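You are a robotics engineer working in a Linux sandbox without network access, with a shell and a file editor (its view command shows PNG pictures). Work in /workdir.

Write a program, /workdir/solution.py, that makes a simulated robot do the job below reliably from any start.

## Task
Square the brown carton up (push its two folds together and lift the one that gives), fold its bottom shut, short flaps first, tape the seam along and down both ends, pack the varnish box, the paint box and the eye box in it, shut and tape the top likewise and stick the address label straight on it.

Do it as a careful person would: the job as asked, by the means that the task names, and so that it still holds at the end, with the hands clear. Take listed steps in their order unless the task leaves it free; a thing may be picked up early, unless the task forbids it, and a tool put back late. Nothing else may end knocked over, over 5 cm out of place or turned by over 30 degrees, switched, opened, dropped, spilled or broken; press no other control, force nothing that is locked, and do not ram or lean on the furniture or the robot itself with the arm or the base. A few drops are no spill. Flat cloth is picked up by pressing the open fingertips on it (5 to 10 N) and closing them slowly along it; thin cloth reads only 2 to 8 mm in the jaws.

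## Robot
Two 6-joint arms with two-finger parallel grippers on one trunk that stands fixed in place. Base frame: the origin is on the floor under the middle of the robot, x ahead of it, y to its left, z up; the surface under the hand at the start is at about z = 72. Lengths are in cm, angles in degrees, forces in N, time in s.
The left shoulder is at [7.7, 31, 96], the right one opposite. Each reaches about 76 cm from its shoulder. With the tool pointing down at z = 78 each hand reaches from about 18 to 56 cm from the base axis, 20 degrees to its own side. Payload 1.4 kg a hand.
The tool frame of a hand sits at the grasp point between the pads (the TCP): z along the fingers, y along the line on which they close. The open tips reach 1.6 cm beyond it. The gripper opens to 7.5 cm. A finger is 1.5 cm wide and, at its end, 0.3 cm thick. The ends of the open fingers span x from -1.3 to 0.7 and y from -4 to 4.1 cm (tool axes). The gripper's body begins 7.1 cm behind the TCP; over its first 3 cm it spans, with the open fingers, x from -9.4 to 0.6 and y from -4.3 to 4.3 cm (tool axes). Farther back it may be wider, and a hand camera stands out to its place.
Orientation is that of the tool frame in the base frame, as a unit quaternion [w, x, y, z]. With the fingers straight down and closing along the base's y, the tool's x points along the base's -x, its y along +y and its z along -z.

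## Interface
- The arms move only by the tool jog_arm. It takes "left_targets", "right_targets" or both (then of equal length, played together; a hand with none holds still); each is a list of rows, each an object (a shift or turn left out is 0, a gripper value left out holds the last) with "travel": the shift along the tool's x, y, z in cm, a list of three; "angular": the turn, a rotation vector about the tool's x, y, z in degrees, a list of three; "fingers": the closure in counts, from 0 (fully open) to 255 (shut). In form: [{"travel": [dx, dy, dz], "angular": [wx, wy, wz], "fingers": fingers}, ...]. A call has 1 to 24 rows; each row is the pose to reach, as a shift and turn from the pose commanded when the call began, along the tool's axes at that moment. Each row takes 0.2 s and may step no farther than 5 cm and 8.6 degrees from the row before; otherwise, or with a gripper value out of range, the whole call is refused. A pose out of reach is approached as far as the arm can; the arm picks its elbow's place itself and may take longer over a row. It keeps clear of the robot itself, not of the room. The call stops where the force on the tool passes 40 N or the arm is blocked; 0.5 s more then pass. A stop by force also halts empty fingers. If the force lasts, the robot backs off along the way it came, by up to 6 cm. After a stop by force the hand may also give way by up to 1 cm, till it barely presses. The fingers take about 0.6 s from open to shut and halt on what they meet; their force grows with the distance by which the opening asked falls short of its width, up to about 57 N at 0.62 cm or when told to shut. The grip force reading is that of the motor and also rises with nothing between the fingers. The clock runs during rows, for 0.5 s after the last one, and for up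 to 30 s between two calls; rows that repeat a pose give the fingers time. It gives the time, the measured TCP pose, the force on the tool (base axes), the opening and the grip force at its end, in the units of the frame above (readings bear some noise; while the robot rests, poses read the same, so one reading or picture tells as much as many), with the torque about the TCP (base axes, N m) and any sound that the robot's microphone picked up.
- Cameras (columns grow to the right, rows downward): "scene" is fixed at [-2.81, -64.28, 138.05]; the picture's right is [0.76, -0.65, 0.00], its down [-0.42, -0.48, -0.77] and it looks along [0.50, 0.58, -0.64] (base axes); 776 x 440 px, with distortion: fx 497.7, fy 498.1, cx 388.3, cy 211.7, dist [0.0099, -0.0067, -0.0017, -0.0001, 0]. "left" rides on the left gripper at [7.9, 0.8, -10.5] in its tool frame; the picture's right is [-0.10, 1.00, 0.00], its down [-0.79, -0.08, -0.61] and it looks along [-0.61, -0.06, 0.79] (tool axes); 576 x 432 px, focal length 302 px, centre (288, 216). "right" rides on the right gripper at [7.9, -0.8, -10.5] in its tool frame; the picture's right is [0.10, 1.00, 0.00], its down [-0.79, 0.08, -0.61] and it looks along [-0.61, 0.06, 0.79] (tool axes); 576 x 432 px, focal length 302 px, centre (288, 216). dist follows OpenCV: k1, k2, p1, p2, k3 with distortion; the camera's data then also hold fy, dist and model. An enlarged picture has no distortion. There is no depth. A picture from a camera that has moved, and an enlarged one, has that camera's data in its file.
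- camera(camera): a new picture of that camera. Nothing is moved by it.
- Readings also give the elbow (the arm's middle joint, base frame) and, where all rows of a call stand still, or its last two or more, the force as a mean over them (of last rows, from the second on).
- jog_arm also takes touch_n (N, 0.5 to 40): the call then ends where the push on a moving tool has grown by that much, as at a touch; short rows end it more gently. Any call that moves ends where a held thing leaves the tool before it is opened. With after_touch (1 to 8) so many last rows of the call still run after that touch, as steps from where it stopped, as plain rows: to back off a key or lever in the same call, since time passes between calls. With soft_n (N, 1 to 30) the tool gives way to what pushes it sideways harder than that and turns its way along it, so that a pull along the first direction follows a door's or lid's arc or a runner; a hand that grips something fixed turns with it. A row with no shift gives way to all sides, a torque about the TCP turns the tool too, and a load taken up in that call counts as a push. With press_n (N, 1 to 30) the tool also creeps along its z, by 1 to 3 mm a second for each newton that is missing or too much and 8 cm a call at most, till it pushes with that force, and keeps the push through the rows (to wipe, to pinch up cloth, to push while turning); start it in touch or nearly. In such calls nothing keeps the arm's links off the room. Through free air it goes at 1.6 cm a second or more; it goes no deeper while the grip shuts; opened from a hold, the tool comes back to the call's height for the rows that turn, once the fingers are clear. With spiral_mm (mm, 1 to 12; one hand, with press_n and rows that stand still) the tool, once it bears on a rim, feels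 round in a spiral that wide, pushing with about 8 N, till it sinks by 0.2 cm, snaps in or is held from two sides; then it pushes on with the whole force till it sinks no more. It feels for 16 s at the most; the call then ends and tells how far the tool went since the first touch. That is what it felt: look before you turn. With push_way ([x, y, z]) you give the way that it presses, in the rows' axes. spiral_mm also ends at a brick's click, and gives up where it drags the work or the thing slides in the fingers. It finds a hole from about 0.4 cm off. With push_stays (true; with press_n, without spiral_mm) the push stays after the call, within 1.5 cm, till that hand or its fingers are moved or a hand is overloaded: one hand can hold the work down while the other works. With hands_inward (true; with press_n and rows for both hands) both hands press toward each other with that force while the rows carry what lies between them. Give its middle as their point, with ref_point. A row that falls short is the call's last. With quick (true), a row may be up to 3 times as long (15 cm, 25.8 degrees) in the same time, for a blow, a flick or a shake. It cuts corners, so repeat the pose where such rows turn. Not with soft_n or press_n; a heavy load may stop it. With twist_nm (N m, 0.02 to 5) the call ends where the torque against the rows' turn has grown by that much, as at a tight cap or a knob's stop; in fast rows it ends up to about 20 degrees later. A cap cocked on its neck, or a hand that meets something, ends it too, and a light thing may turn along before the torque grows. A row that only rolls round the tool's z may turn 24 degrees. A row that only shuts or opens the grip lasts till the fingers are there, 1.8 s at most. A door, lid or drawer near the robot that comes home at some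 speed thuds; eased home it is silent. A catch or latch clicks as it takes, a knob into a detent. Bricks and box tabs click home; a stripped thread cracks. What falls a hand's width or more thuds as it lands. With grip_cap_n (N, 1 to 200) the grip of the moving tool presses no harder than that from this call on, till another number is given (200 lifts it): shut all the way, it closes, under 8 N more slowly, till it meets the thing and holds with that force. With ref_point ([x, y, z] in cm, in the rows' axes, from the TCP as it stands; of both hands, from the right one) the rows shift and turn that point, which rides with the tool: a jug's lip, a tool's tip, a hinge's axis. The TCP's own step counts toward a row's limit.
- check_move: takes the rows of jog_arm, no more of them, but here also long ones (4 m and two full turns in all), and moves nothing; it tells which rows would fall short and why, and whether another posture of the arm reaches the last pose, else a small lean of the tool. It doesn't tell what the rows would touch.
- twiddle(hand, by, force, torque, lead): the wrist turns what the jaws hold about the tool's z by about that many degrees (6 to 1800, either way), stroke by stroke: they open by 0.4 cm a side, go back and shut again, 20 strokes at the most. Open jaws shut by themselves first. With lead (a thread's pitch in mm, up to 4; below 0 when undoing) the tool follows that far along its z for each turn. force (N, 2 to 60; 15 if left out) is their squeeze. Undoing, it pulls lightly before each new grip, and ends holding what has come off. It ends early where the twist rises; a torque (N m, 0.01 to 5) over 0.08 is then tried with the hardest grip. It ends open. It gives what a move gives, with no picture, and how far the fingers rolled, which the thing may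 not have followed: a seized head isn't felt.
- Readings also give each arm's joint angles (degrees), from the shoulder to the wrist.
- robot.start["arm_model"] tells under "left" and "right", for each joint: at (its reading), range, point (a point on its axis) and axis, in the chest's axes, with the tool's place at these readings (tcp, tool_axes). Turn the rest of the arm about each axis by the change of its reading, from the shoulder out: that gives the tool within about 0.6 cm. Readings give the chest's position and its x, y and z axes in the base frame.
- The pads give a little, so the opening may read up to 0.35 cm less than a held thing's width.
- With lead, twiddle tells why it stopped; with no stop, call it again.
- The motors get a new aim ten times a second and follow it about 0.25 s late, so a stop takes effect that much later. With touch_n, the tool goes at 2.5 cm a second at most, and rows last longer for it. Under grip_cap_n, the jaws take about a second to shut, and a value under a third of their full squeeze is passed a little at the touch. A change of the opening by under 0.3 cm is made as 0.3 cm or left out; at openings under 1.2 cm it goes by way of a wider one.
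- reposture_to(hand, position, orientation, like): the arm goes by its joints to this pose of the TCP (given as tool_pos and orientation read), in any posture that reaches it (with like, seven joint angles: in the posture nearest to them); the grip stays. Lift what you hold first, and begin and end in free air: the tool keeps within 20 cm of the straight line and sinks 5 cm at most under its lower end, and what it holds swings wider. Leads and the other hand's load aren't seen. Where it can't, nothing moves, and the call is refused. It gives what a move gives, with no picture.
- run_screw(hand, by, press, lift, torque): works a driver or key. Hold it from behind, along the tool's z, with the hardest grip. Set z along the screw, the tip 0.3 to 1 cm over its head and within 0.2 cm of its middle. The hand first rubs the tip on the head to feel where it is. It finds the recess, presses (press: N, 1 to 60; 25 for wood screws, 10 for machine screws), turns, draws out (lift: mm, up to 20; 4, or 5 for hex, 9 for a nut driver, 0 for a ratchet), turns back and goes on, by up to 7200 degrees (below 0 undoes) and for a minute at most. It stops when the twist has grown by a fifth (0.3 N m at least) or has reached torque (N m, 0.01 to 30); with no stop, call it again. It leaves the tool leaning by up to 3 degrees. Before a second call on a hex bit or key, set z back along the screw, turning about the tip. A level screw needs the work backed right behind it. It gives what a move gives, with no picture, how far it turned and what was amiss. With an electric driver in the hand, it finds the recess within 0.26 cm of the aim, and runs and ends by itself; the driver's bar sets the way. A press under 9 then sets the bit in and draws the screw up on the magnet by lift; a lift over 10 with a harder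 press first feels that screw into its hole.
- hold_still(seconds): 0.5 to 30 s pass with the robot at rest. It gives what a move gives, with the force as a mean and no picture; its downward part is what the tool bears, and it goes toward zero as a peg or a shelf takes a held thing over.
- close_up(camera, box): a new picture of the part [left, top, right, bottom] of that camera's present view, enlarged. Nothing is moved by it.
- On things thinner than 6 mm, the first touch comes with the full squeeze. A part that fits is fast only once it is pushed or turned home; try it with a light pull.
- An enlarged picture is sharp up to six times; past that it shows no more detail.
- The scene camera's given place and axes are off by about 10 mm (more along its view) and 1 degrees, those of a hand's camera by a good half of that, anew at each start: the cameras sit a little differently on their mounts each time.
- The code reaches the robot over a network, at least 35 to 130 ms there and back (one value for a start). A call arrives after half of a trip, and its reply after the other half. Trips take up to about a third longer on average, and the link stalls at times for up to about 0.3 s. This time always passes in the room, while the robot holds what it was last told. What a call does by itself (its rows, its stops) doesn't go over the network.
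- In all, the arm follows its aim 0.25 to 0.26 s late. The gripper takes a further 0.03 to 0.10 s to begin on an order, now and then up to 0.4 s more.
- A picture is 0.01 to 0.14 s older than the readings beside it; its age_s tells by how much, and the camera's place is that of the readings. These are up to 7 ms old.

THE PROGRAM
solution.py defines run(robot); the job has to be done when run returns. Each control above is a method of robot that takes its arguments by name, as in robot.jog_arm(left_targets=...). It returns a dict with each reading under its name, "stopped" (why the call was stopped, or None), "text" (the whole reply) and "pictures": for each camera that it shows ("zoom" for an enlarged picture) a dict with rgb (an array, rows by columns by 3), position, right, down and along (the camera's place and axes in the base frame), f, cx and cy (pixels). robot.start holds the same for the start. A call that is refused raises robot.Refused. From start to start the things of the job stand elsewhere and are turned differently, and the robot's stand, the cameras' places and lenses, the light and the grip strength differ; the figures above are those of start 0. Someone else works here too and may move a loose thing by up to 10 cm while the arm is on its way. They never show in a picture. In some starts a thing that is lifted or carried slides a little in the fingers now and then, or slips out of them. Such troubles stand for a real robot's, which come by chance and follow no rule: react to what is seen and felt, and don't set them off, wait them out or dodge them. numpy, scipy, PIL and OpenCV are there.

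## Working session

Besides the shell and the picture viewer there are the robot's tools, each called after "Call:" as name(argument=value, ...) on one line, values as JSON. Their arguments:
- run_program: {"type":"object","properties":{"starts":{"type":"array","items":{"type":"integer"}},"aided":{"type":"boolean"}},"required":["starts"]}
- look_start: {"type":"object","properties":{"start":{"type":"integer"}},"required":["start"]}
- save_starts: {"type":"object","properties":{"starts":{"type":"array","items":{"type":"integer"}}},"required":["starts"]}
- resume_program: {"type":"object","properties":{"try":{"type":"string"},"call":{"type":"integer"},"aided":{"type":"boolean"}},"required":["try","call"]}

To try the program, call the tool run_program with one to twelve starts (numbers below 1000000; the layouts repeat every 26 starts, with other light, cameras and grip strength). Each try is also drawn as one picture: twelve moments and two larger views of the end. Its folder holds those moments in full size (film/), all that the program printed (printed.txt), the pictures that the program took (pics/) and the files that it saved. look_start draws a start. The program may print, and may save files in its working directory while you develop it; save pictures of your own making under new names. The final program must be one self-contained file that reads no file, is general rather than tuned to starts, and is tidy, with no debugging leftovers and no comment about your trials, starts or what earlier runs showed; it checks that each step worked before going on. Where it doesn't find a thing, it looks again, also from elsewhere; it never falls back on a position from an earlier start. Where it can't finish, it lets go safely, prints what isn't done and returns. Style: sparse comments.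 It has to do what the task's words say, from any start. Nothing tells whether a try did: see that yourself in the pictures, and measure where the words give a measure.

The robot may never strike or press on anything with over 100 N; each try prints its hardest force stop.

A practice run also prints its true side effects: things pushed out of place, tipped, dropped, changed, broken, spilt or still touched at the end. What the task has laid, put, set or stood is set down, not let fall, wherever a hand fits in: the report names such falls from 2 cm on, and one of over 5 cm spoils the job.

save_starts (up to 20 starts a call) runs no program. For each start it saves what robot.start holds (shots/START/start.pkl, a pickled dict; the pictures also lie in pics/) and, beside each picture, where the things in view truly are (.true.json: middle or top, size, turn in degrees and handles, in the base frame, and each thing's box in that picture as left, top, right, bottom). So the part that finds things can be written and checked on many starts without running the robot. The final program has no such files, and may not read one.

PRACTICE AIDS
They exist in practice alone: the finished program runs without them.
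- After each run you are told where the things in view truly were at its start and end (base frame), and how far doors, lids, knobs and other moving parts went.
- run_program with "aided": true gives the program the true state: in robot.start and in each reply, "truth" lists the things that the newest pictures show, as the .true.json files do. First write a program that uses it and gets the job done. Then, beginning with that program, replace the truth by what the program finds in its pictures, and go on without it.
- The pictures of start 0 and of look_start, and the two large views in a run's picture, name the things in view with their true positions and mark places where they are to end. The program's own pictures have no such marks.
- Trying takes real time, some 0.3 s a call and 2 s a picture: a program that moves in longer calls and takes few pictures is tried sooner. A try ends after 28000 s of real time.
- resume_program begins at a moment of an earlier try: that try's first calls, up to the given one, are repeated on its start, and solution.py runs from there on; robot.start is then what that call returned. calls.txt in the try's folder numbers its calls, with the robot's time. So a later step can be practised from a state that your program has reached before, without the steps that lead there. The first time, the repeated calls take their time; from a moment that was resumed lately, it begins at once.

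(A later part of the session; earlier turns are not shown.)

```bash
cd /workdir && grep "TROUBLE\|HALT\|CRASH\|STOP\|bare\|== " runs/095*/out.txt | cut -c6-200; paste <(sed -n 55,125p runs/094_start186/calls.txt | awk '{print $1, $2-p, $4; p=$2}') <(sed -n 55,125p runs/095_start186/calls.txt | awk '{print $2-p, $4; p=$2}') | sed 's/jog_arm/j/g; s/camera/c/g' | tr '\t\n' ' |'; python3 tools/final.py
```

```text
095_start186/out.txt:== survey call 0 t 0
095_start186/out.txt:== square call 52 t 99.1
095_start186/out.txt:STOP 76 row 8 (row 8: the arm would meet the robot's body; short by 0.6 cm and 0.0 degrees) ['shift', 'f', 'pick', 'line']
095_start186/out.txt:== stand call 140 t 258.4
095_start186/out.txt:== seal1 call 159 t 300.8
095_start186/out.txt:423 bare []
095_start186/out.txt:== turn call 423 t 806.5
095_start186/out.txt:== pack call 459 t 883.2
095_start186/out.txt:== seal2 call 576 t 1104.2
095_start186/out.txt:795 bare []
095_start186/out.txt:== label call 795 t 1514.5
095_start186/out.txt:== gun call 842 t 1589.6
095_start186/out.txt:== clear call 856 t 1612.0
095_start186/out.txt:== end call 862 t 1625.7
095_start202/out.txt:== survey call 0 t 0
095_start202/out.txt:== square call 52 t 98.2
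095_start202/out.txt:== stand call 120 t 218.3
095_start202/out.txt:== seal1 call 139 t 259.9
095_start202/out.txt:394 bare []
095_start202/out.txt:== turn call 394 t 751.5
095_start202/out.txt:== pack call 432 t 832.9
095_start202/out.txt:== seal2 call 545 t 1042.1
095_start202/out.txt:779 bare []
095_start202/out.txt:== label call 779 t 1486.2
095_start202/out.txt:== gun call 828 t 1573.1
095_start202/out.txt:== clear call 842 t 1597.7
095_start202/out.txt:== end call 848 t 1612.5
55 123.8 c 123.8 c|56 0.1 c 0.1 c|57 0.1 c 0.2 c|58 3.8 j 3.7 j|59 0.1 c 0.1 c|60 0.1 c 0.2 c|61 1.5 j 1.3 j|62 3 j 3 j|63 2.2 j 2.1 j|64 2 j 1.8 j|65 1.5 j 1.6 j|66 3.2 j 3.2 j|67 1.4 j 1.4 j|68 1.4 j 1.5 j|69 1.6 j 1.4 j|70 6 j 4.7 j|71 1.4 j 5.4 j|72 0.1 c 1.4 j|73 0.2 c 0.1 c|74 4.4 j 0.1 c|75 1.4 j 1.2 j|76 0.1 c 2.2 j|77 0.2 c 1 j|78 1.8 j 1.5 j|79 0.1 c 0.1 c|80 0.2 c 0.2 c|81 1.1 j 1.1 j|82 3 j 3 j|83 3.4 j 3.7 j|84 1.8 j 1.6 j|85 2.5 j 2.2 j|86 3.2 j 3.2 j|87 1.2 j 1.2 j|88 1.2 j 1.3 j|89 1.6 j 1.4 j|90 2.3 j 2.8 j|91 2.8 j 2.9 j|92 0.1 c 0.1 c|93 0.1 c 0.1 c|94 0.1 c 0.1 c|95 3.1 j 3.1 j|96 2.5 j 2.4 j|97 3.5 j 3.4 j|98 1.6 j 1.4 j|99 1 j 1.3 j|100 1 j 1 j|101 1 j 1 j|102 1.5 j 1.4 j|103 2.2 j 2.1 j|104 2.6 j 2.6 j|105 0.1 c 0.1 c|106 0.2 c 0.1 c|107 0.1 c 0.1 c|108 2.7 j 2.6 j|109 3.5 j 3.4 j|110 0.1 c 0.1 c|111 0.1 c 0.1 c|112 0.1 c 0.2 c|113 1.3 j 1.3 j|114 2.5 j 2.4 j|115 1.8 j 1.9 j|116 1.6 j 1.7 j|117 1.9 j 1.8 j|118 1 j 1 j|119 1 j 1 j|120 1 j 1.1 j|121 1.2 j 1.2 j|122 1 j 1.1 j|123 1.2 j 1.2 j|124 1.2 j 1.2 j|125 1.2 j 1.3 j|undefined []
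unused ['_', 'run']
unread attributes []
2103 lines; prints: [2103, 1812, 2038, 2099, 2079]
```

```bash
cd /workdir && cp solution.py final_v2.py && grep -c "# dev\|G\[" solution.py; python3 -c "import solution"
```

```text
4
```

Call:
run_program(starts=[205,207,209,210,211,213,221,223,224,225,230,232])

```text
start 205: the program ran to its end; ended at 2174 s after 1171 calls; force stops 0; side effects: none; picture: runs/096_start205/film.png
truly, at the start (base frame, cm): brown carton middle [48.2, -0.7, 72.2], turned -94.0 degrees; varnish box middle [48.3, 22.5, 74.1], turned -103.0 degrees; brown carton inside top [43.7, -0.4, 79.8], turned -94.0 degrees; paint box middle [53.8, 37.2, 73.6], turned -104.0 degrees; eye box middle [39.9, 36.1, 73.4], turned 145.0 degrees; address label middle [58.6, 21.2, 79.5], turned -105.0 degrees; brown carton front bottom flap middle [39.3, -0.1, 72.2], turned to 0.0 degrees (shut 90.0, open 0.0); brown carton left bottom flap middle [39.9, 2.9, 72.8], turned to 0.0 degrees (shut 90.0, open 0.0); brown carton back bottom flap middle [38.3, -15.1, 73.1], turned to 0.0 degrees (shut 90.0, open 0.0); brown carton right bottom flap middle [38.5, -18.1, 72.4], turned to -0.0 degrees (shut 90.0, open 0.0); brown carton left wall middle [48.3, 2.3, 72.8], turned to 2.0 degrees (shut 90.0, open 0.0); brown carton back wall middle [47.2, -15.6, 73.1], turned to 178.0 degrees (shut 90.0, open 0.0); brown carton right wall middle [47.0, -18.7, 72.4], turned to 2.0 degrees (shut 90.0, open 0.0); brown carton left top flap middle [56.8, 1.8, 72.8], turned to 0.0 degrees (shut 90.0, open 0.0); brown carton front top flap middle [57.0, -1.2, 72.2], turned to 0.0 degrees (shut 90.0, open 0.0); gift tray middle [35.3, 70.0, 73.7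], turned -90.0 degrees
truly, at the end (base frame, cm): brown carton middle [48.8, -14.9, 77.2], turned -103.0 degrees; address label middle [38.1, -13.0, 82.5], turned 168.0 degrees; brown carton right top flap middle [39.8, -19.9, 81.9], turned to 89.9 degrees (shut 90.0, open 0.0); brown carton right wall middle [38.9, -23.6, 77.2], turned to 89.8 degrees (shut 90.0, open 0.0); brown carton back top flap middle [37.5, -12.4, 82.3], turned to 90.2 degrees (shut 90.0, open 0.0); brown carton front top flap middle [45.1, -14.0, 82.3], turned to 90.2 degrees (shut 90.0, open 0.0); brown carton back wall middle [33.8, -11.5, 77.2], turned to 90.2 degrees (shut 90.0, open 0.0); gift tray middle [35.3, 70.0, 73.7], turned -90.0 degrees
truly, parts that move: brown carton front bottom flap turns from 90 (shut) to 0 (open) degrees: 0 at the start, -1.1 to 90.3 on the way, 90 at the end; brown carton left bottom flap turns from 90 (shut) to 0 (open) degrees: 0 at the start, 0 to 122.6 on the way, 89.7 at the end; brown carton back bottom flap turns from 90 (shut) to 0 (open) degrees: 0 at the start, -0.3 to 90.3 on the way, 90 at the end; brown carton right bottom flap turns from 90 (shut) to 0 (open) degrees: -0 at the start, -0 to 110.4 on the way, 89.7 at the end; brown carton left wall turns from 90 (shut) to 0 (open) degrees: 2 at the start, 2 to 135 on the way, 89.8 at the end; brown carton back wall turns from 90 (shut) to 0 (open) degrees: 178 at the start, 45 to 178 on the way, 90.2 at the end; brown carton right wall turns from 90 (shut) to 0 (open) degrees: 2 at the start, 2 to 135 on the way, 89.8 at the end; brown carton left top flap turns from 90 (shut) to 0 (open) degrees: 0 at the start, 0 to 106.4 on the way, 89.9 at the end
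Taking stock, because a long flap has stayed up.
Taking stock, because a long flap has stayed up.

start 207: the program ran to its end; ended at 1890 s after 1042 calls; force stops 0; side effects: none; picture: runs/096_start207/film.png
truly, at the start (base frame, cm): varnish box middle [27.7, -1.8, 74.1], turned -62.0 degrees; brown carton inside top [34.3, -19.5, 79.8], turned -90.0 degrees; paint box middle [38.4, -1.2, 73.6], turned -148.0 degrees; eye box middle [38.5, 21.2, 73.4], turned 71.0 degrees; address label middle [50.3, 7.0, 79.5], turned -90.0 degrees; folded yellow t-shirt middle [41.5, 54.5, 75.0], turned -89.0 degrees; folded blue t-shirt middle [40.7, 54.9, 73.0], turned -91.0 degrees; brown carton back bottom flap middle [29.9, -34.5, 73.1], turned to 0.0 degrees (shut 90.0, open 0.0); brown carton front bottom flap middle [29.9, -19.5, 72.2], turned to 0.0 degrees (shut 90.0, open 0.0); brown carton left bottom flap middle [30.3, -16.5, 72.8], turned to 0.0 degrees (shut 90.0, open 0.0); brown carton back wall middle [38.8, -34.5, 73.1], turned to 178.0 degrees (shut 90.0, open 0.0); brown carton left wall middle [38.8, -16.5, 72.8], turned to 2.0 degrees (shut 90.0, open 0.0); brown carton right bottom flap middle [30.3, -37.5, 72.4], turned to -0.0 degrees (shut 90.0, open 0.0); brown carton right wall middle [38.8, -37.5, 72.4], turned to 2.0 degrees (shut 90.0, open 0.0); brown carton back top flap middle [47.7, -34.5, 73.1], turned to 0.0 degrees (shut 90.0, open 0.0); brown carton left top flap middle [47.3, -16.5, 72.8], turned to 0.0 degrees (shut 90.0, open 0.0)
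truly, at the end (base frame, cm): brown carton middle [51.5, -18.6, 77.2], turned -53.0 degrees; varnish box middle [49.3, -20.7, 74.9], turned 122.0 degrees; eye box middle [44.5, -27.0, 77.3], turned 127.0 degrees; address label middle [50.3, 7.0, 79.5], turned -90.0 degrees; brown carton back top flap middle [41.3, -26.4, 85.3], turned to 40.1 degrees (shut 90.0, open 0.0); gift tray middle [20.3, 55.0, 73.7], turned -90.0 degrees; brown carton back wall middle [39.3, -27.9, 77.3], turned to 90.3 degrees (shut 90.0, open 0.0); folded yellow t-shirt middle [41.5, 54.5, 75.0], turned -89.0 degrees; brown carton right top flap middle [49.6, -28.8, 82.2], turned to 86.2 degrees (shut 90.0, open 0.0); brown carton left top flap middle [41.3, -17.8, 82.2], turned to 86.4 degrees (shut 90.0, open 0.0); folded blue t-shirt middle [40.7, 54.9, 73.0], turned -91.0 degrees; brown carton front top flap middle [49.5, -20.2, 85.1], turned to 43.0 degrees (shut 90.0, open 0.0); brown carton right wall middle [51.8, -31.8, 77.3], turned to 89.7 degrees (shut 90.0, open 0.0); brown carton left wall middle [39.0, -14.8, 77.3], turned to 89.7 degrees (shut 90.0, open 0.0)
truly, parts that move: brown carton back bottom flap turns from 90 (shut) to 0 (open) degrees: 0 at the start, -1 to 90.3 on the way, 89.9 at the end; brown carton front bottom flap turns from 90 (shut) to 0 (open) degrees: 0 at the start, -1.3 to 90.3 on the way, 90 at the end; brown carton left bottom flap turns from 90 (shut) to 0 (open) degrees: 0 at the start, 0 to 112.2 on the way, 89.7 at the end; brown carton back wall turns from 90 (shut) to 0 (open) degrees: 178 at the start, 45 to 178 on the way, 90.3 at the end; brown carton left wall turns from 90 (shut) to 0 (open) degrees: 2 at the start, 2 to 135 on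 the way, 89.7 at the end; brown carton right bottom flap turns from 90 (shut) to 0 (open) degrees: -0 at the start, -0 to 103.4 on the way, 89.7 at the end; brown carton right wall turns from 90 (shut) to 0 (open) degrees: 2 at the start, 2 to 135 on the way, 89.7 at the end; brown carton back top flap turns from 90 (shut) to 0 (open) degrees: 0 at the start, -1 to 86.5 on the way, 40.1 at the end
Taking stock, because the tape gun has slipped out of the fingers.
Taking stock, because the tape gun cannot be picked up.
Taking stock, because the tape gun cannot be picked up.
Taking stock, because the tape gun cannot be picked up.
Taking stock, because the right hand cannot reach its work.
Taking stock, because the right hand cannot reach its work.
Not done, because the right hand cannot reach its work: shut and tape the top; stick the label on; put the tape gun back

start 209: the program ran to its end; ended at 1623 s after 862 calls; force stops 0; side effects: none; picture: runs/096_start209/film.png
truly, at the start (base frame, cm): brown carton middle [33.5, -14.9, 72.2], turned -90.0 degrees; varnish box middle [46.6, 15.1, 74.1], turned 96.0 degrees; brown carton inside top [29.1, -14.9, 79.8], turned -90.0 degrees; paint box middle [28.1, 20.5, 73.6], turned -146.0 degrees; eye box middle [33.0, 0.7, 73.4], turned 19.0 degrees; address label middle [57.1, 8.2, 79.5], turned -68.0 degrees; brown carton left wall middle [33.6, -11.9, 72.8], turned to 2.0 degrees (shut 90.0, open 0.0); brown carton back wall middle [33.4, -29.9, 73.1], turned to 178.0 degrees (shut 90.0, open 0.0); brown carton front top flap middle [42.4, -15.0, 72.2], turned to 0.0 degrees (shut 90.0, open 0.0); brown carton left top flap middle [42.1, -11.9, 72.8], turned to 0.0 degrees (shut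 90.0, open 0.0); brown carton front bottom flap middle [24.7, -14.8, 72.2], turned to 0.0 degrees (shut 90.0, open 0.0); brown carton left bottom flap middle [25.1, -11.8, 72.8], turned to 0.0 degrees (shut 90.0, open 0.0); brown carton back top flap middle [42.3, -29.9, 73.1], turned to 0.0 degrees (shut 90.0, open 0.0); brown carton back bottom flap middle [24.6, -29.8, 73.1], turned to 0.0 degrees (shut 90.0, open 0.0); leaflet middle [63.7, -25.9, 85.3], turned -92.0 degrees; label feeder middle [59.5, 9.2, 75.7], turned -68.0 degrees
truly, at the end (base frame, cm): brown carton middle [47.6, -20.2, 77.2], turned -83.0 degrees; address label middle [36.9, -21.7, 82.5], turned -173.0 degrees; brown carton right top flap middle [40.8, -27.9, 81.9], turned to 89.9 degrees (shut 90.0, open 0.0); brown carton back top flap middle [36.2, -21.6, 82.3], turned to 90.2 degrees (shut 90.0, open 0.0); brown carton right wall middle [41.3, -31.7, 77.2], turned to 89.9 degrees (shut 90.0, open 0.0); brown carton back wall middle [32.4, -22.0, 77.2], turned to 90.1 degrees (shut 90.0, open 0.0); gift tray middle [20.3, 60.0, 73.7], turned -90.0 degrees; brown carton front top flap middle [43.9, -20.6, 82.3], turned to 90.2 degrees (shut 90.0, open 0.0); folded yellow t-shirt middle [41.5, 59.5, 75.0], turned -89.0 degrees; folded blue t-shirt middle [40.7, 59.9, 73.0], turned -91.0 degrees; red tape gun middle [47.2, -58.1, 74.9], turned 1.0 degrees
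truly, parts that move: brown carton left wall turns from 90 (shut) to 0 (open) degrees: 2 at the start, 2 to 135 on the way, 89.9 at the end; brown carton back wall turns from 90 (shut) to 0 (open) degrees: 178 at the start, 45 to 178 on the way, 90.1 at the end; brown carton front top flap turns from 90 (shut) to 0 (open) degrees: 0 at the start, -1.9 to 90.3 on the way, 90.2 at the end; brown carton left top flap turns from 90 (shut) to 0 (open) degrees: 0 at the start, -1 to 104.7 on the way, 89.9 at the end; brown carton front bottom flap turns from 90 (shut) to 0 (open) degrees: 0 at the start, -2.4 to 90.3 on the way, 90 at the end; brown carton left bottom flap turns from 90 (shut) to 0 (open) degrees: 0 at the start, 0 to 109.3 on the way, 89.7 at the end; brown carton back top flap turns from 90 (shut) to 0 (open) degrees: 0 at the start, -0.9 to 90.3 on the way, 90.2 at the end; brown carton back bottom flap turns from 90 (shut) to 0 (open) degrees: 0 at the start, -1.6 to 90.3 on the way, 90 at the end

start 210: the program ran to its end; ended at 1771 s after 938 calls; force stops 0; side effects: none; picture: runs/096_start210/film.png
truly, at the start (base frame, cm): brown carton middle [51.1, -21.2, 72.2], turned -70.0 degrees; varnish box middle [41.7, 8.4, 74.1], turned -131.0 degrees; brown carton inside top [46.9, -22.7, 79.8], turned -70.0 degrees; paint box middle [56.0, 20.3, 73.6], turned 82.0 degrees; eye box middle [45.1, 21.2, 73.4], turned 25.0 degrees; address label middle [53.0, 3.0, 79.5], turned -104.0 degrees; brown carton left bottom flap middle [42.0, -21.3, 72.8], turned to 0.0 degrees (shut 90.0, open 0.0); brown carton front bottom flap middle [42.7, -24.2, 72.2], turned to 0.0 degrees (shut 90.0, open 0.0); brown carton back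 bottom flap middle [47.7, -38.3, 73.1], turned to 0.0 degrees (shut 90.0, open 0.0); brown carton left wall middle [50.1, -18.4, 72.8], turned to 2.0 degrees (shut 90.0, open 0.0); brown carton back wall middle [56.1, -35.4, 73.1], turned to 178.0 degrees (shut 90.0, open 0.0); gift tray middle [35.3, 55.0, 73.7], turned -90.0 degrees; brown carton left top flap middle [58.1, -15.6, 72.8], turned to 0.0 degrees (shut 90.0, open 0.0); brown carton front top flap middle [59.4, -18.3, 72.2], turned to 0.0 degrees (shut 90.0, open 0.0); brown carton back top flap middle [64.5, -32.4, 73.1], turned to 0.0 degrees (shut 90.0, open 0.0); folded yellow t-shirt middle [56.5, 54.6, 75.0], turned -89.0 degrees
truly, at the end (base frame, cm): brown carton middle [55.0, -10.9, 77.2], turned -43.0 degrees; paint box middle [48.0, -18.6, 74.3], turned 135.0 degrees; eye box middle [49.1, -20.3, 77.3], turned -43.0 degrees; address label middle [53.0, 3.0, 79.5], turned -104.0 degrees; brown carton back top flap middle [46.2, -20.2, 85.1], turned to 42.4 degrees (shut 90.0, open 0.0); brown carton back wall middle [44.5, -22.1, 77.3], turned to 90.2 degrees (shut 90.0, open 0.0); brown carton left top flap middle [44.7, -11.7, 82.2], turned to 86.5 degrees (shut 90.0, open 0.0); brown carton right top flap middle [54.7, -21.2, 82.2], turned to 86.4 degrees (shut 90.0, open 0.0)
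truly, parts that move: brown carton left bottom flap turns from 90 (shut) to 0 (open) degrees: 0 at the start, 0 to 113.6 on the way, 89.7 at the end; brown carton front bottom flap turns from 90 (shut) to 0 (open) degrees: 0 at the start, -1.4 to 90.3 on the way, 90 at the end; brown carton back bottom flap turns from 90 (shut) to 0 (open) degrees: 0 at the start, -0.5 to 90.3 on the way, 90 at the end; brown carton left wall turns from 90 (shut) to 0 (open) degrees: 2 at the start, 2 to 135 on the way, 89.8 at the end; brown carton back wall turns from 90 (shut) to 0 (open) degrees: 178 at the start, 45 to 178 on the way, 90.2 at the end; brown carton left top flap turns from 90 (shut) to 0 (open) degrees: 0 at the start, -0.1 to 110.3 on the way, 86.5 at the end; brown carton front top flap turns from 90 (shut) to 0 (open) degrees: 0 at the start, -2.5 to 90 on the way, 43.4 at the end; brown carton back top flap turns from 90 (shut) to 0 (open) degrees: 0 at the start, -1.5 to 90 on the way, 42.4 at the end
Taking stock, because the tape gun has slipped out of the fingers.
Taking stock, because the tape gun has slipped out of the fingers.
Taking stock, because the tape gun is not to be found.
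Taking stock, because the tape gun is not to be found.
Taking stock, because the tape gun is not to be found.
Taking stock, because the tape gun is not to be found.
Not done, because the tape gun is not to be found: shut and tape the top; stick the label on; put the tape gun back

start 211: the program ran to its end; ended at 1547 s after 827 calls; force stops 0; side effects: none; picture: runs/096_start211/film.png
truly, at the start (base frame, cm): brown carton middle [43.1, -11.7, 72.2], turned -78.0 degrees; varnish box middle [52.0, 23.8, 74.1], turned -13.0 degrees; brown carton inside top [38.8, -12.6, 79.8], turned -78.0 degrees; paint box middle [53.9, 9.9, 73.6], turned -84.0 degrees; eye box middle [62.4, 6.1, 73.4], turned -154.0 degrees; address label middle [64.3, 18.5, 79.5], turned -91.0 degrees; brown carton left bottom flap middle [34.2, -10.5, 72.8], turned to 0.0 degrees (shut 90.0, open 0.0); brown carton front bottom flap middle [34.4, -13.5, 72.2], turned to 0.0 degrees (shut 90.0, open 0.0); brown carton left wall middle [42.5, -8.8, 72.8], turned to 2.0 degrees (shut 90.0, open 0.0); brown carton back bottom flap middle [37.5, -28.2, 73.1], turned to 0.0 degrees (shut 90.0, open 0.0); gift tray middle [30.3, 65.0, 73.7], turned -90.0 degrees; brown carton right bottom flap middle [38.5, -31.1, 72.4], turned to -0.0 degrees (shut 90.0, open 0.0); brown carton back wall middle [46.2, -26.4, 73.1], turned to 178.0 degrees (shut 90.0, open 0.0); brown carton left top flap middle [50.8, -7.0, 72.8], turned to 0.0 degrees (shut 90.0, open 0.0); brown carton right wall middle [46.9, -29.3, 72.4], turned to 2.0 degrees (shut 90.0, open 0.0); brown carton front top flap middle [51.8, -9.9, 72.2], turned to 0.0 degrees (shut 90.0, open 0.0)
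truly, at the end (base frame, cm): brown carton middle [46.6, -15.8, 77.2], turned -99.0 degrees; address label middle [35.6, -14.3, 82.5], turned 171.0 degrees; brown carton right top flap middle [37.9, -21.4, 81.9], turned to 89.9 degrees (shut 90.0, open 0.0); brown carton right wall middle [37.2, -25.1, 77.2], turned to 89.9 degrees (shut 90.0, open 0.0); brown carton back top flap middle [35.2, -14.0, 82.3], turned to 90.2 degrees (shut 90.0, open 0.0); gift tray middle [30.3, 65.0, 73.7], turned -90.0 degrees; brown carton front top flap middle [42.8, -15.2, 82.3], turned to 90.2 degrees (shut 90.0, open 0.0); brown carton back wall middle [31.4, -13.4, 77.2], turned to 90.1 degrees (shut 90.0, open 0.0); brown carton left top flap middle [40.1, -7.8, 81.9], turned to 89.9 degrees (shut 90.0, open 0.0)
truly, parts that move: brown carton left bottom flap turns from 90 (shut) to 0 (open) degrees: 0 at the start, 0 to 105.9 on the way, 89.7 at the end; brown carton front bottom flap turns from 90 (shut) to 0 (open) degrees: 0 at the start, -1.4 to 90.3 on the way, 90 at the end; brown carton left wall turns from 90 (shut) to 0 (open) degrees: 2 at the start, 2 to 135 on the way, 89.9 at the end; brown carton back bottom flap turns from 90 (shut) to 0 (open) degrees: 0 at the start, -1 to 90.3 on the way, 90 at the end; brown carton right bottom flap turns from 90 (shut) to 0 (open) degrees: -0 at the start, -0 to 110.6 on the way, 89.7 at the end; brown carton back wall turns from 90 (shut) to 0 (open) degrees: 178 at the start, 45 to 178 on the way, 90.1 at the end; brown carton left top flap turns from 90 (shut) to 0 (open) degrees: 0 at the start, -0.6 to 104.3 on the way, 89.9 at the end; brown carton right wall turns from 90 (shut) to 0 (open) degrees: 2 at the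 start, 2 to 135 on the way, 89.9 at the end

start 213: the program ran to its end; ended at 1720 s after 926 calls; force stops 0; side effects: none; picture: runs/096_start213/film.png
truly, at the start (base frame, cm): brown carton middle [44.1, -29.9, 72.2], turned -92.0 degrees; varnish box middle [30.2, 0.6, 74.1], turned 90.0 degrees; brown carton inside top [39.6, -29.8, 79.8], turned -92.0 degrees; paint box middle [43.2, -6.7, 73.6], turned -99.0 degrees; eye box middle [48.9, 13.3, 73.4], turned 163.0 degrees; address label middle [55.3, 2.0, 79.5], turned -90.0 degrees; folded yellow t-shirt middle [46.5, 49.6, 75.0], turned -89.0 degrees; folded blue t-shirt middle [45.7, 49.9, 73.0], turned -91.0 degrees; brown carton left bottom flap middle [35.7, -26.7, 72.8], turned to 0.0 degrees (shut 90.0, open 0.0); brown carton front bottom flap middle [35.2, -29.7, 72.2], turned to 0.0 degrees (shut 90.0, open 0.0); brown carton left wall middle [44.2, -26.9, 72.8], turned to 2.0 degrees (shut 90.0, open 0.0); brown carton back bottom flap middle [34.7, -44.6, 73.1], turned to 0.0 degrees (shut 90.0, open 0.0); brown carton back wall middle [43.6, -44.9, 73.1], turned to 178.0 degrees (shut 90.0, open 0.0); brown carton left top flap middle [52.7, -27.2, 72.8], turned to 0.0 degrees (shut 90.0, open 0.0); brown carton front top flap middle [52.9, -30.2, 72.2], turned to 0.0 degrees (shut 90.0, open 0.0); brown carton back top flap middle [52.5, -45.2, 73.1], turned to 0.0 degrees (shut 90.0, open 0.0)
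truly, at the end (base frame, cm): brown carton middle [47.6, -20.4, 77.2], turned -78.0 degrees; address label middle [37.4, -22.6, 82.5], turned -167.0 degrees; brown carton right top flap middle [41.6, -28.7, 81.9], turned to 89.9 degrees (shut 90.0, open 0.0); brown carton back top flap middle [36.4, -22.8, 82.3], turned to 90.2 degrees (shut 90.0, open 0.0); brown carton back wall middle [32.6, -23.6, 77.2], turned to 90.1 degrees (shut 90.0, open 0.0); brown carton right wall middle [42.3, -32.5, 77.2], turned to 89.9 degrees (shut 90.0, open 0.0); brown carton front top flap middle [43.9, -21.2, 82.3], turned to 90.2 degrees (shut 90.0, open 0.0); brown carton left top flap middle [38.7, -15.3, 81.9], turned to 89.9 degrees (shut 90.0, open 0.0); brown carton left wall middle [37.9, -11.6, 77.2], turned to 89.9 degrees (shut 90.0, open 0.0); red tape gun middle [45.9, -64.5, 74.9], turned 10.0 degrees
truly, parts that move: brown carton left bottom flap turns from 90 (shut) to 0 (open) degrees: 0 at the start, 0 to 108.8 on the way, 89.7 at the end; brown carton front bottom flap turns from 90 (shut) to 0 (open) degrees: 0 at the start, -1.7 to 90.3 on the way, 90 at the end; brown carton left wall turns from 90 (shut) to 0 (open) degrees: 2 at the start, 2 to 135 on the way, 89.9 at the end; brown carton back bottom flap turns from 90 (shut) to 0 (open) degrees: 0 at the start, -0.8 to 90.3 on the way, 90 at the end; brown carton back wall turns from 90 (shut) to 0 (open) degrees: 178 at the start, 45 to 178 on the way, 90.1 at the end; brown carton left top flap turns from 90 (shut) to 0 (open) degrees: 0 at the start, -0.7 to 105.1 on the way, 89.9 at the end; brown carton front top flap turns from 90 (shut) to 0 (open) degrees: 0 at the start, -1.9 to 90.3 on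 the way, 90.2 at the end; brown carton back top flap turns from 90 (shut) to 0 (open) degrees: 0 at the start, -0.5 to 90.3 on the way, 90.2 at the end
Taking stock, because the flat carton has been moved.

start 221: the program ran to its end; ended at 1650 s after 866 calls; force stops 1, the hardest at 40 N; side effects: none; picture: runs/096_start221/film.png
truly, at the start (base frame, cm): brown carton middle [36.3, -5.8, 72.2], turned -80.0 degrees; varnish box middle [31.8, 23.4, 74.1], turned -7.0 degrees; brown carton inside top [31.9, -6.5, 79.8], turned -80.0 degrees; paint box middle [39.4, 12.9, 73.6], turned 85.0 degrees; eye box middle [43.6, 26.8, 73.4], turned -158.0 degrees; address label middle [57.8, 16.0, 79.5], turned -79.0 degrees; brown carton left bottom flap middle [27.4, -4.2, 72.8], turned to 0.0 degrees (shut 90.0, open 0.0); brown carton front bottom flap middle [27.5, -7.2, 72.2], turned to 0.0 degrees (shut 90.0, open 0.0); brown carton left wall middle [35.8, -2.8, 72.8], turned to 2.0 degrees (shut 90.0, open 0.0); brown carton back bottom flap middle [30.0, -22.0, 73.1], turned to 0.0 degrees (shut 90.0, open 0.0); brown carton left top flap middle [44.2, -1.4, 72.8], turned to 0.0 degrees (shut 90.0, open 0.0); brown carton front top flap middle [45.0, -4.3, 72.2], turned to 0.0 degrees (shut 90.0, open 0.0); brown carton back wall middle [38.8, -20.5, 73.1], turned to 178.0 degrees (shut 90.0, open 0.0); brown carton right bottom flap middle [30.9, -24.9, 72.4], turned to -0.0 degrees (shut 90.0, open 0.0); brown carton right wall middle [39.3, -23.5, 72.4], turned to 2.0 degrees (shut 90.0, open 0.0); brown carton back top flap middle [47.6, -19.0, 73.1], turned to 0.0 degrees (shut 90.0, open 0.0)
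truly, at the end (base frame, cm): address label middle [36.4, -11.5, 82.5], turned 175.0 degrees; brown carton right wall middle [38.5, -22.3, 77.2], turned to 89.8 degrees (shut 90.0, open 0.0); gift tray middle [25.3, 65.0, 73.7], turned -90.0 degrees; folded yellow t-shirt middle [46.5, 64.5, 75.0], turned -89.0 degrees
truly, parts that move: brown carton left bottom flap turns from 90 (shut) to 0 (open) degrees: 0 at the start, 0 to 113 on the way, 89.7 at the end; brown carton front bottom flap turns from 90 (shut) to 0 (open) degrees: 0 at the start, -1.9 to 90.3 on the way, 90 at the end; brown carton left wall turns from 90 (shut) to 0 (open) degrees: 2 at the start, 2 to 135 on the way, 89.8 at the end; brown carton back bottom flap turns from 90 (shut) to 0 (open) degrees: 0 at the start, -1.2 to 90.3 on the way, 90.1 at the end; brown carton left top flap turns from 90 (shut) to 0 (open) degrees: 0 at the start, -0.8 to 105.4 on the way, 89.9 at the end; brown carton front top flap turns from 90 (shut) to 0 (open) degrees: 0 at the start, -2.6 to 90.3 on the way, 90.2 at the end; brown carton back wall turns from 90 (shut) to 0 (open) degrees: 178 at the start, 45 to 178 on the way, 90.2 at the end; brown carton right bottom flap turns from 90 (shut) to 0 (open) degrees: -0 at the start, -0 to 109.3 on the way, 89.7 at the end
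Taking stock, because the paint box has slipped out of the fingers.

start 223: the program ran to its end; ended at 1485 s after 809 calls; force stops 0; side effects: none; picture: runs/096_start223/film.png
truly, at the start (base frame, cm): brown carton middle [46.9, -17.4, 72.2], turned -89.0 degrees; varnish box middle [40.9, 2.4, 74.1], turned -89.0 degrees; brown carton inside top [42.4, -17.5, 79.8], turned -89.0 degrees; paint box middle [55.0, 10.5, 73.6], turned 170.0 degrees; eye box middle [44.9, 22.5, 73.4], turned -134.0 degrees; address label middle [67.8, 10.3, 79.5], turned -119.0 degrees; brown carton front bottom flap middle [38.0, -17.6, 72.2], turned to 0.0 degrees (shut 90.0, open 0.0); brown carton left bottom flap middle [38.4, -14.6, 72.8], turned to 0.0 degrees (shut 90.0, open 0.0); brown carton back bottom flap middle [38.3, -32.6, 73.1], turned to 0.0 degrees (shut 90.0, open 0.0); brown carton left wall middle [46.9, -14.4, 72.8], turned to 2.0 degrees (shut 90.0, open 0.0); brown carton back wall middle [47.1, -32.4, 73.1], turned to 178.0 degrees (shut 90.0, open 0.0); brown carton left top flap middle [55.3, -14.3, 72.8], turned to 0.0 degrees (shut 90.0, open 0.0); brown carton front top flap middle [55.8, -17.3, 72.2], turned to 0.0 degrees (shut 90.0, open 0.0); brown carton back top flap middle [56.0, -32.3, 73.1], turned to 0.0 degrees (shut 90.0, open 0.0); label feeder middle [70.1, 9.0, 75.7], turned -119.0 degrees
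truly, at the end (base frame, cm): brown carton middle [49.8, -13.6, 77.2], turned -100.0 degrees; address label middle [39.1, -11.9, 82.5], turned 170.0 degrees; brown carton right top flap middle [41.0, -19.0, 81.9], turned to 89.9 degrees (shut 90.0, open 0.0); brown carton right wall middle [40.3, -22.7, 77.2], turned to 89.9 degrees (shut 90.0, open 0.0); gift tray middle [35.3, 60.0, 73.7], turned -90.0 degrees; brown carton back top flap middle [38.5, -11.5, 82.3], turned to 90.2 degrees (shut 90.0, open 0.0); brown carton back wall middle [34.7, -10.8, 77.2], turned to 90.1 degrees (shut 90.0, open 0.0); brown carton front top flap middle [46.1, -12.9, 82.3], turned to 90.2 degrees (shut 90.0, open 0.0)
truly, parts that move: brown carton front bottom flap turns from 90 (shut) to 0 (open) degrees: 0 at the start, -1.6 to 90.3 on the way, 90 at the end; brown carton left bottom flap turns from 90 (shut) to 0 (open) degrees: 0 at the start, 0 to 114.5 on the way, 89.7 at the end; brown carton back bottom flap turns from 90 (shut) to 0 (open) degrees: 0 at the start, -1.2 to 90.3 on the way, 90 at the end; brown carton left wall turns from 90 (shut) to 0 (open) degrees: 2 at the start, 2 to 135 on the way, 89.9 at the end; brown carton back wall turns from 90 (shut) to 0 (open) degrees: 178 at the start, 45 to 178 on the way, 90.1 at the end; brown carton left top flap turns from 90 (shut) to 0 (open) degrees: 0 at the start, -0.4 to 112.4 on the way, 89.9 at the end; brown carton front top flap turns from 90 (shut) to 0 (open) degrees: 0 at the start, -1.6 to 90.3 on the way, 90.2 at the end; brown carton back top flap turns from 90 (shut) to 0 (open) degrees: 0 at the start, -1.6 to 90.3 on the way, 90.2 at the end

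start 224: the program ran to its end; ended at 1520 s after 807 calls; force stops 0; side effects: none; picture: runs/096_start224/film.png
truly, at the start (base frame, cm): brown carton middle [45.9, -14.9, 72.2], turned -92.0 degrees; varnish box middle [44.3, 14.1, 74.1], turned 21.0 degrees; brown carton inside top [41.4, -14.8, 79.8], turned -92.0 degrees; paint box middle [41.7, 5.4, 73.6], turned 4.0 degrees; eye box middle [37.9, 28.9, 73.4], turned -117.0 degrees; address label middle [64.6, 15.3, 79.5], turned -107.0 degrees; brown carton left bottom flap middle [37.5, -11.6, 72.8], turned to 0.0 degrees (shut 90.0, open 0.0); brown carton front bottom flap middle [37.0, -14.6, 72.2], turned to 0.0 degrees (shut 90.0, open 0.0); brown carton left wall middle [46.0, -11.9, 72.8], turned to 2.0 degrees (shut 90.0, open 0.0); brown carton back bottom flap middle [36.5, -29.6, 73.1], turned to 0.0 degrees (shut 90.0, open 0.0); brown carton right bottom flap middle [36.8, -32.7, 72.4], turned to -0.0 degrees (shut 90.0, open 0.0); brown carton back wall middle [45.4, -29.9, 73.1], turned to 178.0 degrees (shut 90.0, open 0.0); label feeder middle [67.0, 14.5, 75.7], turned -107.0 degrees; brown carton left top flap middle [54.5, -12.2, 72.8], turned to 0.0 degrees (shut 90.0, open 0.0); brown carton front top flap middle [54.8, -15.2, 72.2], turned to 0.0 degrees (shut 90.0, open 0.0); brown carton right wall middle [45.3, -33.0, 72.4], turned to 2.0 degrees (shut 90.0, open 0.0)
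truly, at the end (base frame, cm): brown carton middle [46.8, -13.0, 77.2], turned -96.0 degrees; address label middle [36.3, -11.9, 82.5], turned 174.0 degrees; brown carton right top flap middle [38.4, -19.1, 81.9], turned to 89.9 degrees (shut 90.0, open 0.0); brown carton right wall middle [38.0, -22.9, 77.2], turned to 89.8 degrees (shut 90.0, open 0.0); brown carton back top flap middle [35.3, -11.9, 82.3], turned to 90.2 degrees (shut 90.0, open 0.0); brown carton back wall middle [31.5, -11.5, 77.2], turned to 90.2 degrees (shut 90.0, open 0.0); brown carton front top flap middle [43.0, -12.6, 82.3], turned to 90.2 degrees (shut 90.0, open 0.0)
truly, parts that move: brown carton left bottom flap turns from 90 (shut) to 0 (open) degrees: 0 at the start, 0 to 111.1 on the way, 89.7 at the end; brown carton front bottom flap turns from 90 (shut) to 0 (open) degrees: 0 at the start, 0 to 90.3 on the way, 90 at the end; brown carton left wall turns from 90 (shut) to 0 (open) degrees: 2 at the start, 2 to 135 on the way, 89.8 at the end; brown carton back bottom flap turns from 90 (shut) to 0 (open) degrees: 0 at the start, -0.5 to 90.3 on the way, 90 at the end; brown carton right bottom flap turns from 90 (shut) to 0 (open) degrees: -0 at the start, -0 to 113.1 on the way, 89.7 at the end; brown carton back wall turns from 90 (shut) to 0 (open) degrees: 178 at the start, 45 to 178 on the way, 90.2 at the end; brown carton left top flap turns from 90 (shut) to 0 (open) degrees: 0 at the start, -1.5 to 106.1 on the way, 89.9 at the end; brown carton front top flap turns from 90 (shut) to 0 (open) degrees: 0 at the start, -2 to 90.3 on the way, 90.2 at the end

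start 225: the program ran to its end; ended at 1518 s after 850 calls; force stops 0; side effects: none; picture: runs/096_start225/film.png
truly, at the start (base frame, cm): brown carton middle [44.2, -21.8, 72.2], turned -89.0 degrees; varnish box middle [30.0, -2.7, 74.1], turned -49.0 degrees; brown carton inside top [39.7, -21.9, 79.8], turned -89.0 degrees; paint box middle [42.0, -3.2, 73.6], turned -49.0 degrees; eye box middle [32.9, 14.6, 73.4], turned -34.0 degrees; address label middle [53.9, 5.6, 79.5], turned -100.0 degrees; brown carton back bottom flap middle [35.5, -37.0, 73.1], turned to 0.0 degrees (shut 90.0, open 0.0); brown carton back wall middle [44.4, -36.8, 73.1], turned to 178.0 degrees (shut 90.0, open 0.0); brown carton front bottom flap middle [35.3, -22.0, 72.2], turned to 0.0 degrees (shut 90.0, open 0.0); brown carton left bottom flap middle [35.7, -18.9, 72.8], turned to 0.0 degrees (shut 90.0, open 0.0); brown carton left wall middle [44.1, -18.8, 72.8], turned to 2.0 degrees (shut 90.0, open 0.0); brown carton back top flap middle [53.3, -36.7, 73.1], turned to 0.0 degrees (shut 90.0, open 0.0); brown carton front top flap middle [53.1, -21.7, 72.2], turned to 0.0 degrees (shut 90.0, open 0.0); brown carton left top flap middle [52.6, -18.7, 72.8], turned to 0.0 degrees (shut 90.0, open 0.0); gift tray middle [25.3, 55.0, 73.7], turned -90.0 degrees; folded yellow t-shirt middle [46.5, 54.6, 75.0], turned -89.0 degrees
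truly, at the end (base frame, cm): brown carton middle [46.1, -16.9, 77.2], turned -96.0 degrees; address label middle [35.6, -15.6, 82.5], turned 175.0 degrees; brown carton right top flap middle [37.8, -23.0, 81.9], turned to 89.9 degrees (shut 90.0, open 0.0); brown carton right wall middle [37.4, -26.8, 77.2], turned to 89.8 degrees (shut 90.0, open 0.0); brown carton back top flap middle [34.6, -15.8, 82.3], turned to 90.2 degrees (shut 90.0, open 0.0); brown carton back wall middle [30.8, -15.5, 77.2], turned to 90.2 degrees (shut 90.0, open 0.0); brown carton front top flap middle [42.3, -16.6, 82.3], turned to 90.2 degrees (shut 90.0, open 0.0); folded yellow t-shirt middle [46.5, 54.6, 75.0], turned -89.0 degrees; brown carton left top flap middle [39.1, -9.4, 81.9], turned to 89.9 degrees (shut 90.0, open 0.0); red tape gun middle [47.6, -61.8, 74.9], turned 23.0 degrees
truly, parts that move: brown carton back bottom flap turns from 90 (shut) to 0 (open) degrees: 0 at the start, -0.6 to 90.3 on the way, 90 at the end; brown carton back wall turns from 90 (shut) to 0 (open) degrees: 178 at the start, 45 to 178 on the way, 90.2 at the end; brown carton front bottom flap turns from 90 (shut) to 0 (open) degrees: 0 at the start, -1.7 to 90.3 on the way, 90 at the end; brown carton left bottom flap turns from 90 (shut) to 0 (open) degrees: 0 at the start, 0 to 115.7 on the way, 89.7 at the end; brown carton left wall turns from 90 (shut) to 0 (open) degrees: 2 at the start, 2 to 135 on the way, 89.8 at the end; brown carton back top flap turns from 90 (shut) to 0 (open) degrees: 0 at the start, -1.8 to 90.3 on the way, 90.2 at the end; brown carton front top flap turns from 90 (shut) to 0 (open) degrees: 0 at the start, -2.6 to 90.3 on the way, 90.2 at the end; brown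 carton left top flap turns from 90 (shut) to 0 (open) degrees: 0 at the start, 0 to 110.9 on the way, 89.9 at the end

start 230: the program ran to its end; ended at 1542 s after 806 calls; force stops 0; side effects: none; picture: runs/096_start230/film.png
truly, at the start (base frame, cm): brown carton middle [46.3, -10.1, 72.2], turned -88.0 degrees; varnish box middle [47.1, 16.2, 74.1], turned 124.0 degrees; brown carton inside top [41.9, -10.3, 79.8], turned -88.0 degrees; paint box middle [56.5, 15.9, 73.6], turned 98.0 degrees; eye box middle [48.8, 31.8, 73.4], turned -75.0 degrees; address label middle [66.5, 16.1, 79.5], turned -102.0 degrees; brown carton front bottom flap middle [37.5, -10.4, 72.2], turned to 0.0 degrees (shut 90.0, open 0.0); brown carton left bottom flap middle [37.7, -7.4, 72.8], turned to 0.0 degrees (shut 90.0, open 0.0); brown carton back bottom flap middle [38.0, -25.4, 73.1], turned to 0.0 degrees (shut 90.0, open 0.0); brown carton left wall middle [46.2, -7.1, 72.8], turned to 2.0 degrees (shut 90.0, open 0.0); brown carton right bottom flap middle [38.5, -28.4, 72.4], turned to -0.0 degrees (shut 90.0, open 0.0); brown carton back wall middle [46.9, -25.1, 73.1], turned to 178.0 degrees (shut 90.0, open 0.0); brown carton right wall middle [47.0, -28.1, 72.4], turned to 2.0 degrees (shut 90.0, open 0.0); brown carton left top flap middle [54.7, -6.8, 72.8], turned to 0.0 degrees (shut 90.0, open 0.0); brown carton front top flap middle [55.2, -9.8, 72.2], turned to 0.0 degrees (shut 90.0, open 0.0); brown carton back top flap middle [55.8, -24.7, 73.1], turned to 0.0 degrees (shut 90.0, open 0.0)
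truly, at the end (base frame, cm): brown carton middle [47.3, -13.7, 77.2], turned -94.0 degrees; address label middle [36.2, -13.1, 82.5], turned 176.0 degrees; brown carton right top flap middle [39.2, -20.0, 81.9], turned to 89.9 degrees (shut 90.0, open 0.0); brown carton right wall middle [38.9, -23.8, 77.2], turned to 89.9 degrees (shut 90.0, open 0.0); brown carton back top flap middle [35.8, -12.9, 82.3], turned to 90.2 degrees (shut 90.0, open 0.0); gift tray middle [30.3, 65.0, 73.7], turned -90.0 degrees; brown carton front top flap middle [43.5, -13.4, 82.3], turned to 90.2 degrees (shut 90.0, open 0.0); red tape gun middle [50.0, -52.5, 74.9], turned 8.0 degrees
truly, parts that move: brown carton front bottom flap turns from 90 (shut) to 0 (open) degrees: 0 at the start, -1.5 to 90.3 on the way, 90 at the end; brown carton left bottom flap turns from 90 (shut) to 0 (open) degrees: 0 at the start, 0 to 107.3 on the way, 89.7 at the end; brown carton back bottom flap turns from 90 (shut) to 0 (open) degrees: 0 at the start, -1 to 90.3 on the way, 90.1 at the end; brown carton left wall turns from 90 (shut) to 0 (open) degrees: 2 at the start, 2 to 135 on the way, 89.9 at the end; brown carton right bottom flap turns from 90 (shut) to 0 (open) degrees: -0 at the start, -0 to 107.7 on the way, 89.7 at the end; brown carton back wall turns from 90 (shut) to 0 (open) degrees: 178 at the start, 45 to 178 on the way, 90.1 at the end; brown carton right wall turns from 90 (shut) to 0 (open) degrees: 2 at the start, 2 to 135 on the way, 89.9 at the end; brown carton left top flap turns from 90 (shut) to 0 (open) degrees: 0 at the start, -0.7 to 101.8 on the way, 89.9 at the end

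start 232: the program ran to its end; ended at 2095 s after 1085 calls; force stops 0; side effects: none; picture: runs/096_start232/film.png
truly, at the start (base frame, cm): brown carton middle [43.3, -13.1, 72.2], turned -65.0 degrees; varnish box middle [46.8, 12.7, 74.1], turned -133.0 degrees; brown carton inside top [39.3, -14.9, 79.8], turned -65.0 degrees; paint box middle [35.9, 21.4, 73.6], turned -94.0 degrees; eye box middle [47.2, 27.0, 73.4], turned 14.0 degrees; address label middle [60.7, 15.4, 79.5], turned -72.0 degrees; brown carton left bottom flap middle [34.4, -13.9, 72.8], turned to 0.0 degrees (shut 90.0, open 0.0); brown carton front bottom flap middle [35.3, -16.8, 72.2], turned to 0.0 degrees (shut 90.0, open 0.0); brown carton left wall middle [42.1, -10.3, 72.8], turned to 2.0 degrees (shut 90.0, open 0.0); brown carton back bottom flap middle [41.5, -30.4, 73.1], turned to 0.0 degrees (shut 90.0, open 0.0); gift tray middle [30.3, 60.0, 73.7], turned -90.0 degrees; brown carton back wall middle [49.6, -26.7, 73.1], turned to 178.0 degrees (shut 90.0, open 0.0); brown carton left top flap middle [49.8, -6.8, 72.8], turned to 0.0 degrees (shut 90.0, open 0.0); brown carton front top flap middle [51.4, -9.4, 72.2], turned to 0.0 degrees (shut 90.0, open 0.0); brown carton back top flap middle [57.7, -23.0, 73.1], turned to 0.0 degrees (shut 90.0, open 0.0); folded yellow t-shirt middle [51.5, 59.5, 75.0], turned -89.0 degrees
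truly, at the end (base frame, cm): brown carton middle [46.9, -12.8, 77.2], turned -90.0 degrees; address label middle [36.7, -12.7, 82.5], turned -179.0 degrees; brown carton right top flap middle [39.3, -19.7, 81.9], turned to 89.9 degrees (shut 90.0, open 0.0); brown carton right wall middle [39.3, -23.6, 77.2], turned to 89.8 degrees (shut 90.0, open 0.0); brown carton back top flap middle [35.4, -12.9, 82.3], turned to 90.2 degrees (shut 90.0, open 0.0); brown carton back wall middle [31.5, -12.9, 77.2], turned to 90.2 degrees (shut 90.0, open 0.0); brown carton front top flap middle [43.1, -12.8, 82.3], turned to 90.2 degrees (shut 90.0, open 0.0); red tape gun middle [49.8, -56.3, 74.9], turned 13.0 degrees; folded yellow t-shirt middle [51.5, 59.5, 75.0], turned -89.0 degrees; brown carton left top flap middle [39.2, -6.0, 81.9], turned to 89.9 degrees (shut 90.0, open 0.0)
truly, parts that move: brown carton left bottom flap turns from 90 (shut) to 0 (open) degrees: 0 at the start, 0 to 123.5 on the way, 89.7 at the end; brown carton front bottom flap turns from 90 (shut) to 0 (open) degrees: 0 at the start, -1.3 to 90.3 on the way, 90 at the end; brown carton left wall turns from 90 (shut) to 0 (open) degrees: 2 at the start, 2 to 135 on the way, 89.8 at the end; brown carton back bottom flap turns from 90 (shut) to 0 (open) degrees: 0 at the start, -0.2 to 90.3 on the way, 90.1 at the end; brown carton back wall turns from 90 (shut) to 0 (open) degrees: 178 at the start, 45 to 178 on the way, 90.2 at the end; brown carton left top flap turns from 90 (shut) to 0 (open) degrees: 0 at the start, 0 to 98.5 on the way, 89.9 at the end; brown carton front top flap turns from 90 (shut) to 0 (open) degrees: 0 at the start, -3.2 to 90.3 on the way, 90.2 at the end; brown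 carton back top flap turns from 90 (shut) to 0 (open) degrees: 0 at the start, -1.4 to 90.3 on the way, 90.2 at the end
Taking stock, because the left hand was stopped on its way.
Taking stock, because the label is not in the fingers.
Taking stock, because the label is not in the fingers.
```

```bash
cd /workdir; grep -n "# dev\|G\[" solution.py | cut -c1-80; for s in 207 210; do echo $s; ls runs/096_start$s/film | tr '\n' ' '; ls runs/096_start$s/pics | grep png | awk -F_ '$1>690' | sort -n | sed 's/.png//; s/_scene/s/; s/_left/l/; s/_right/r/' | tr '\n' ' '; echo; done
```

```text
1990:        self.go('left', goal @ shifted(pinch(LAYING_DIP, roll), LAYING[0]),
2006:        self.line(over(*LEAVING[0]), gaps={'left': 1.4}, rest=3)
2007:        self.line(over(*LEAVING[1]), step=0.6)
2008:        self.line({**over(*LEAVING[2]), 'right': wiper(1, 0, 5)}, step=1)
207
00_0s.png 01_585s.png 02_1170s.png 03_1331s.png 04_1444s.png 05_1550s.png 06_1638s.png 07_1696s.png 08_1736s.png 09_1776s.png 10_1830s.png 11_1890s.png 697l 698r 699s 701r 702s 704r 705s 711r 712s 715r 716s 718r 719s 731l 732r 733s 734s 737l 740r 743l 744r 745s 748l 749r 750s 759l 760r 761s 765l 766r 767s 776l 777r 778s 780r 781s 783r 784s 789r 790s 797r 798s 805r 806s 818l 819r 820s 821s 824l 827r 830l 831r 832s 835l 836r 837s 846l 847r 848s 852l 853r 854s 863l 864r 865s 867r 868s 870r 871s 879r 880s 881s 884l 887r 889r 890s 892r 893s 902l 903r 904s 905s 908l 911r 914l 915r 916s 919l 920r 921s 930l 931r 932s 936l 937r 938s 947l 948r 949s 951r 952s 954r 955s 963r 964s 965s 968l 971r 973r 974s 983l 984r 985s 988l 989r 990s 994l 995r 996s 1005l 1006r 1007s 1011l 1012r 1013s 1022l 1023r 1024s 1033l 1034r 1035s 1038l 1039r 1040s 1043l 1044r 1045s 1054l 1055r 1056s 1060l 1061r 1062s 1071l 1072r 1073s 
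210
00_0s.png 01_182s.png 02_472s.png 03_687s.png 04_980s.png 05_1118s.png 06_1293s.png 07_1389s.png 08_1465s.png 09_1591s.png 10_1654s.png 11_1771s.png 691l 692r 693s 711l 712r 713s 716l 717r 718s 729l 730r 731s 735r 736s 751l 752r 753s 754s 757l 760l 761r 762s 766l 767r 768s 778l 779r 780s 784l 785r 786s 796l 797r 798s 800r 801s 802s 805l 808r 811r 814l 817l 820l 823l 826r 835l 836r 837s 838s 841l 844r 847r 850l 853l 856l 859l 862r 871l 872r 873s 874s 877l 880r 883r 886l 889l 892l 895l 898r 907l 908r 909s 910s 913l 916r 919r 922l 925l 928l 931l 934r 943l 944r 945s 946s 949l 952r 955r 958l 961l 964l 967l 970r 
```

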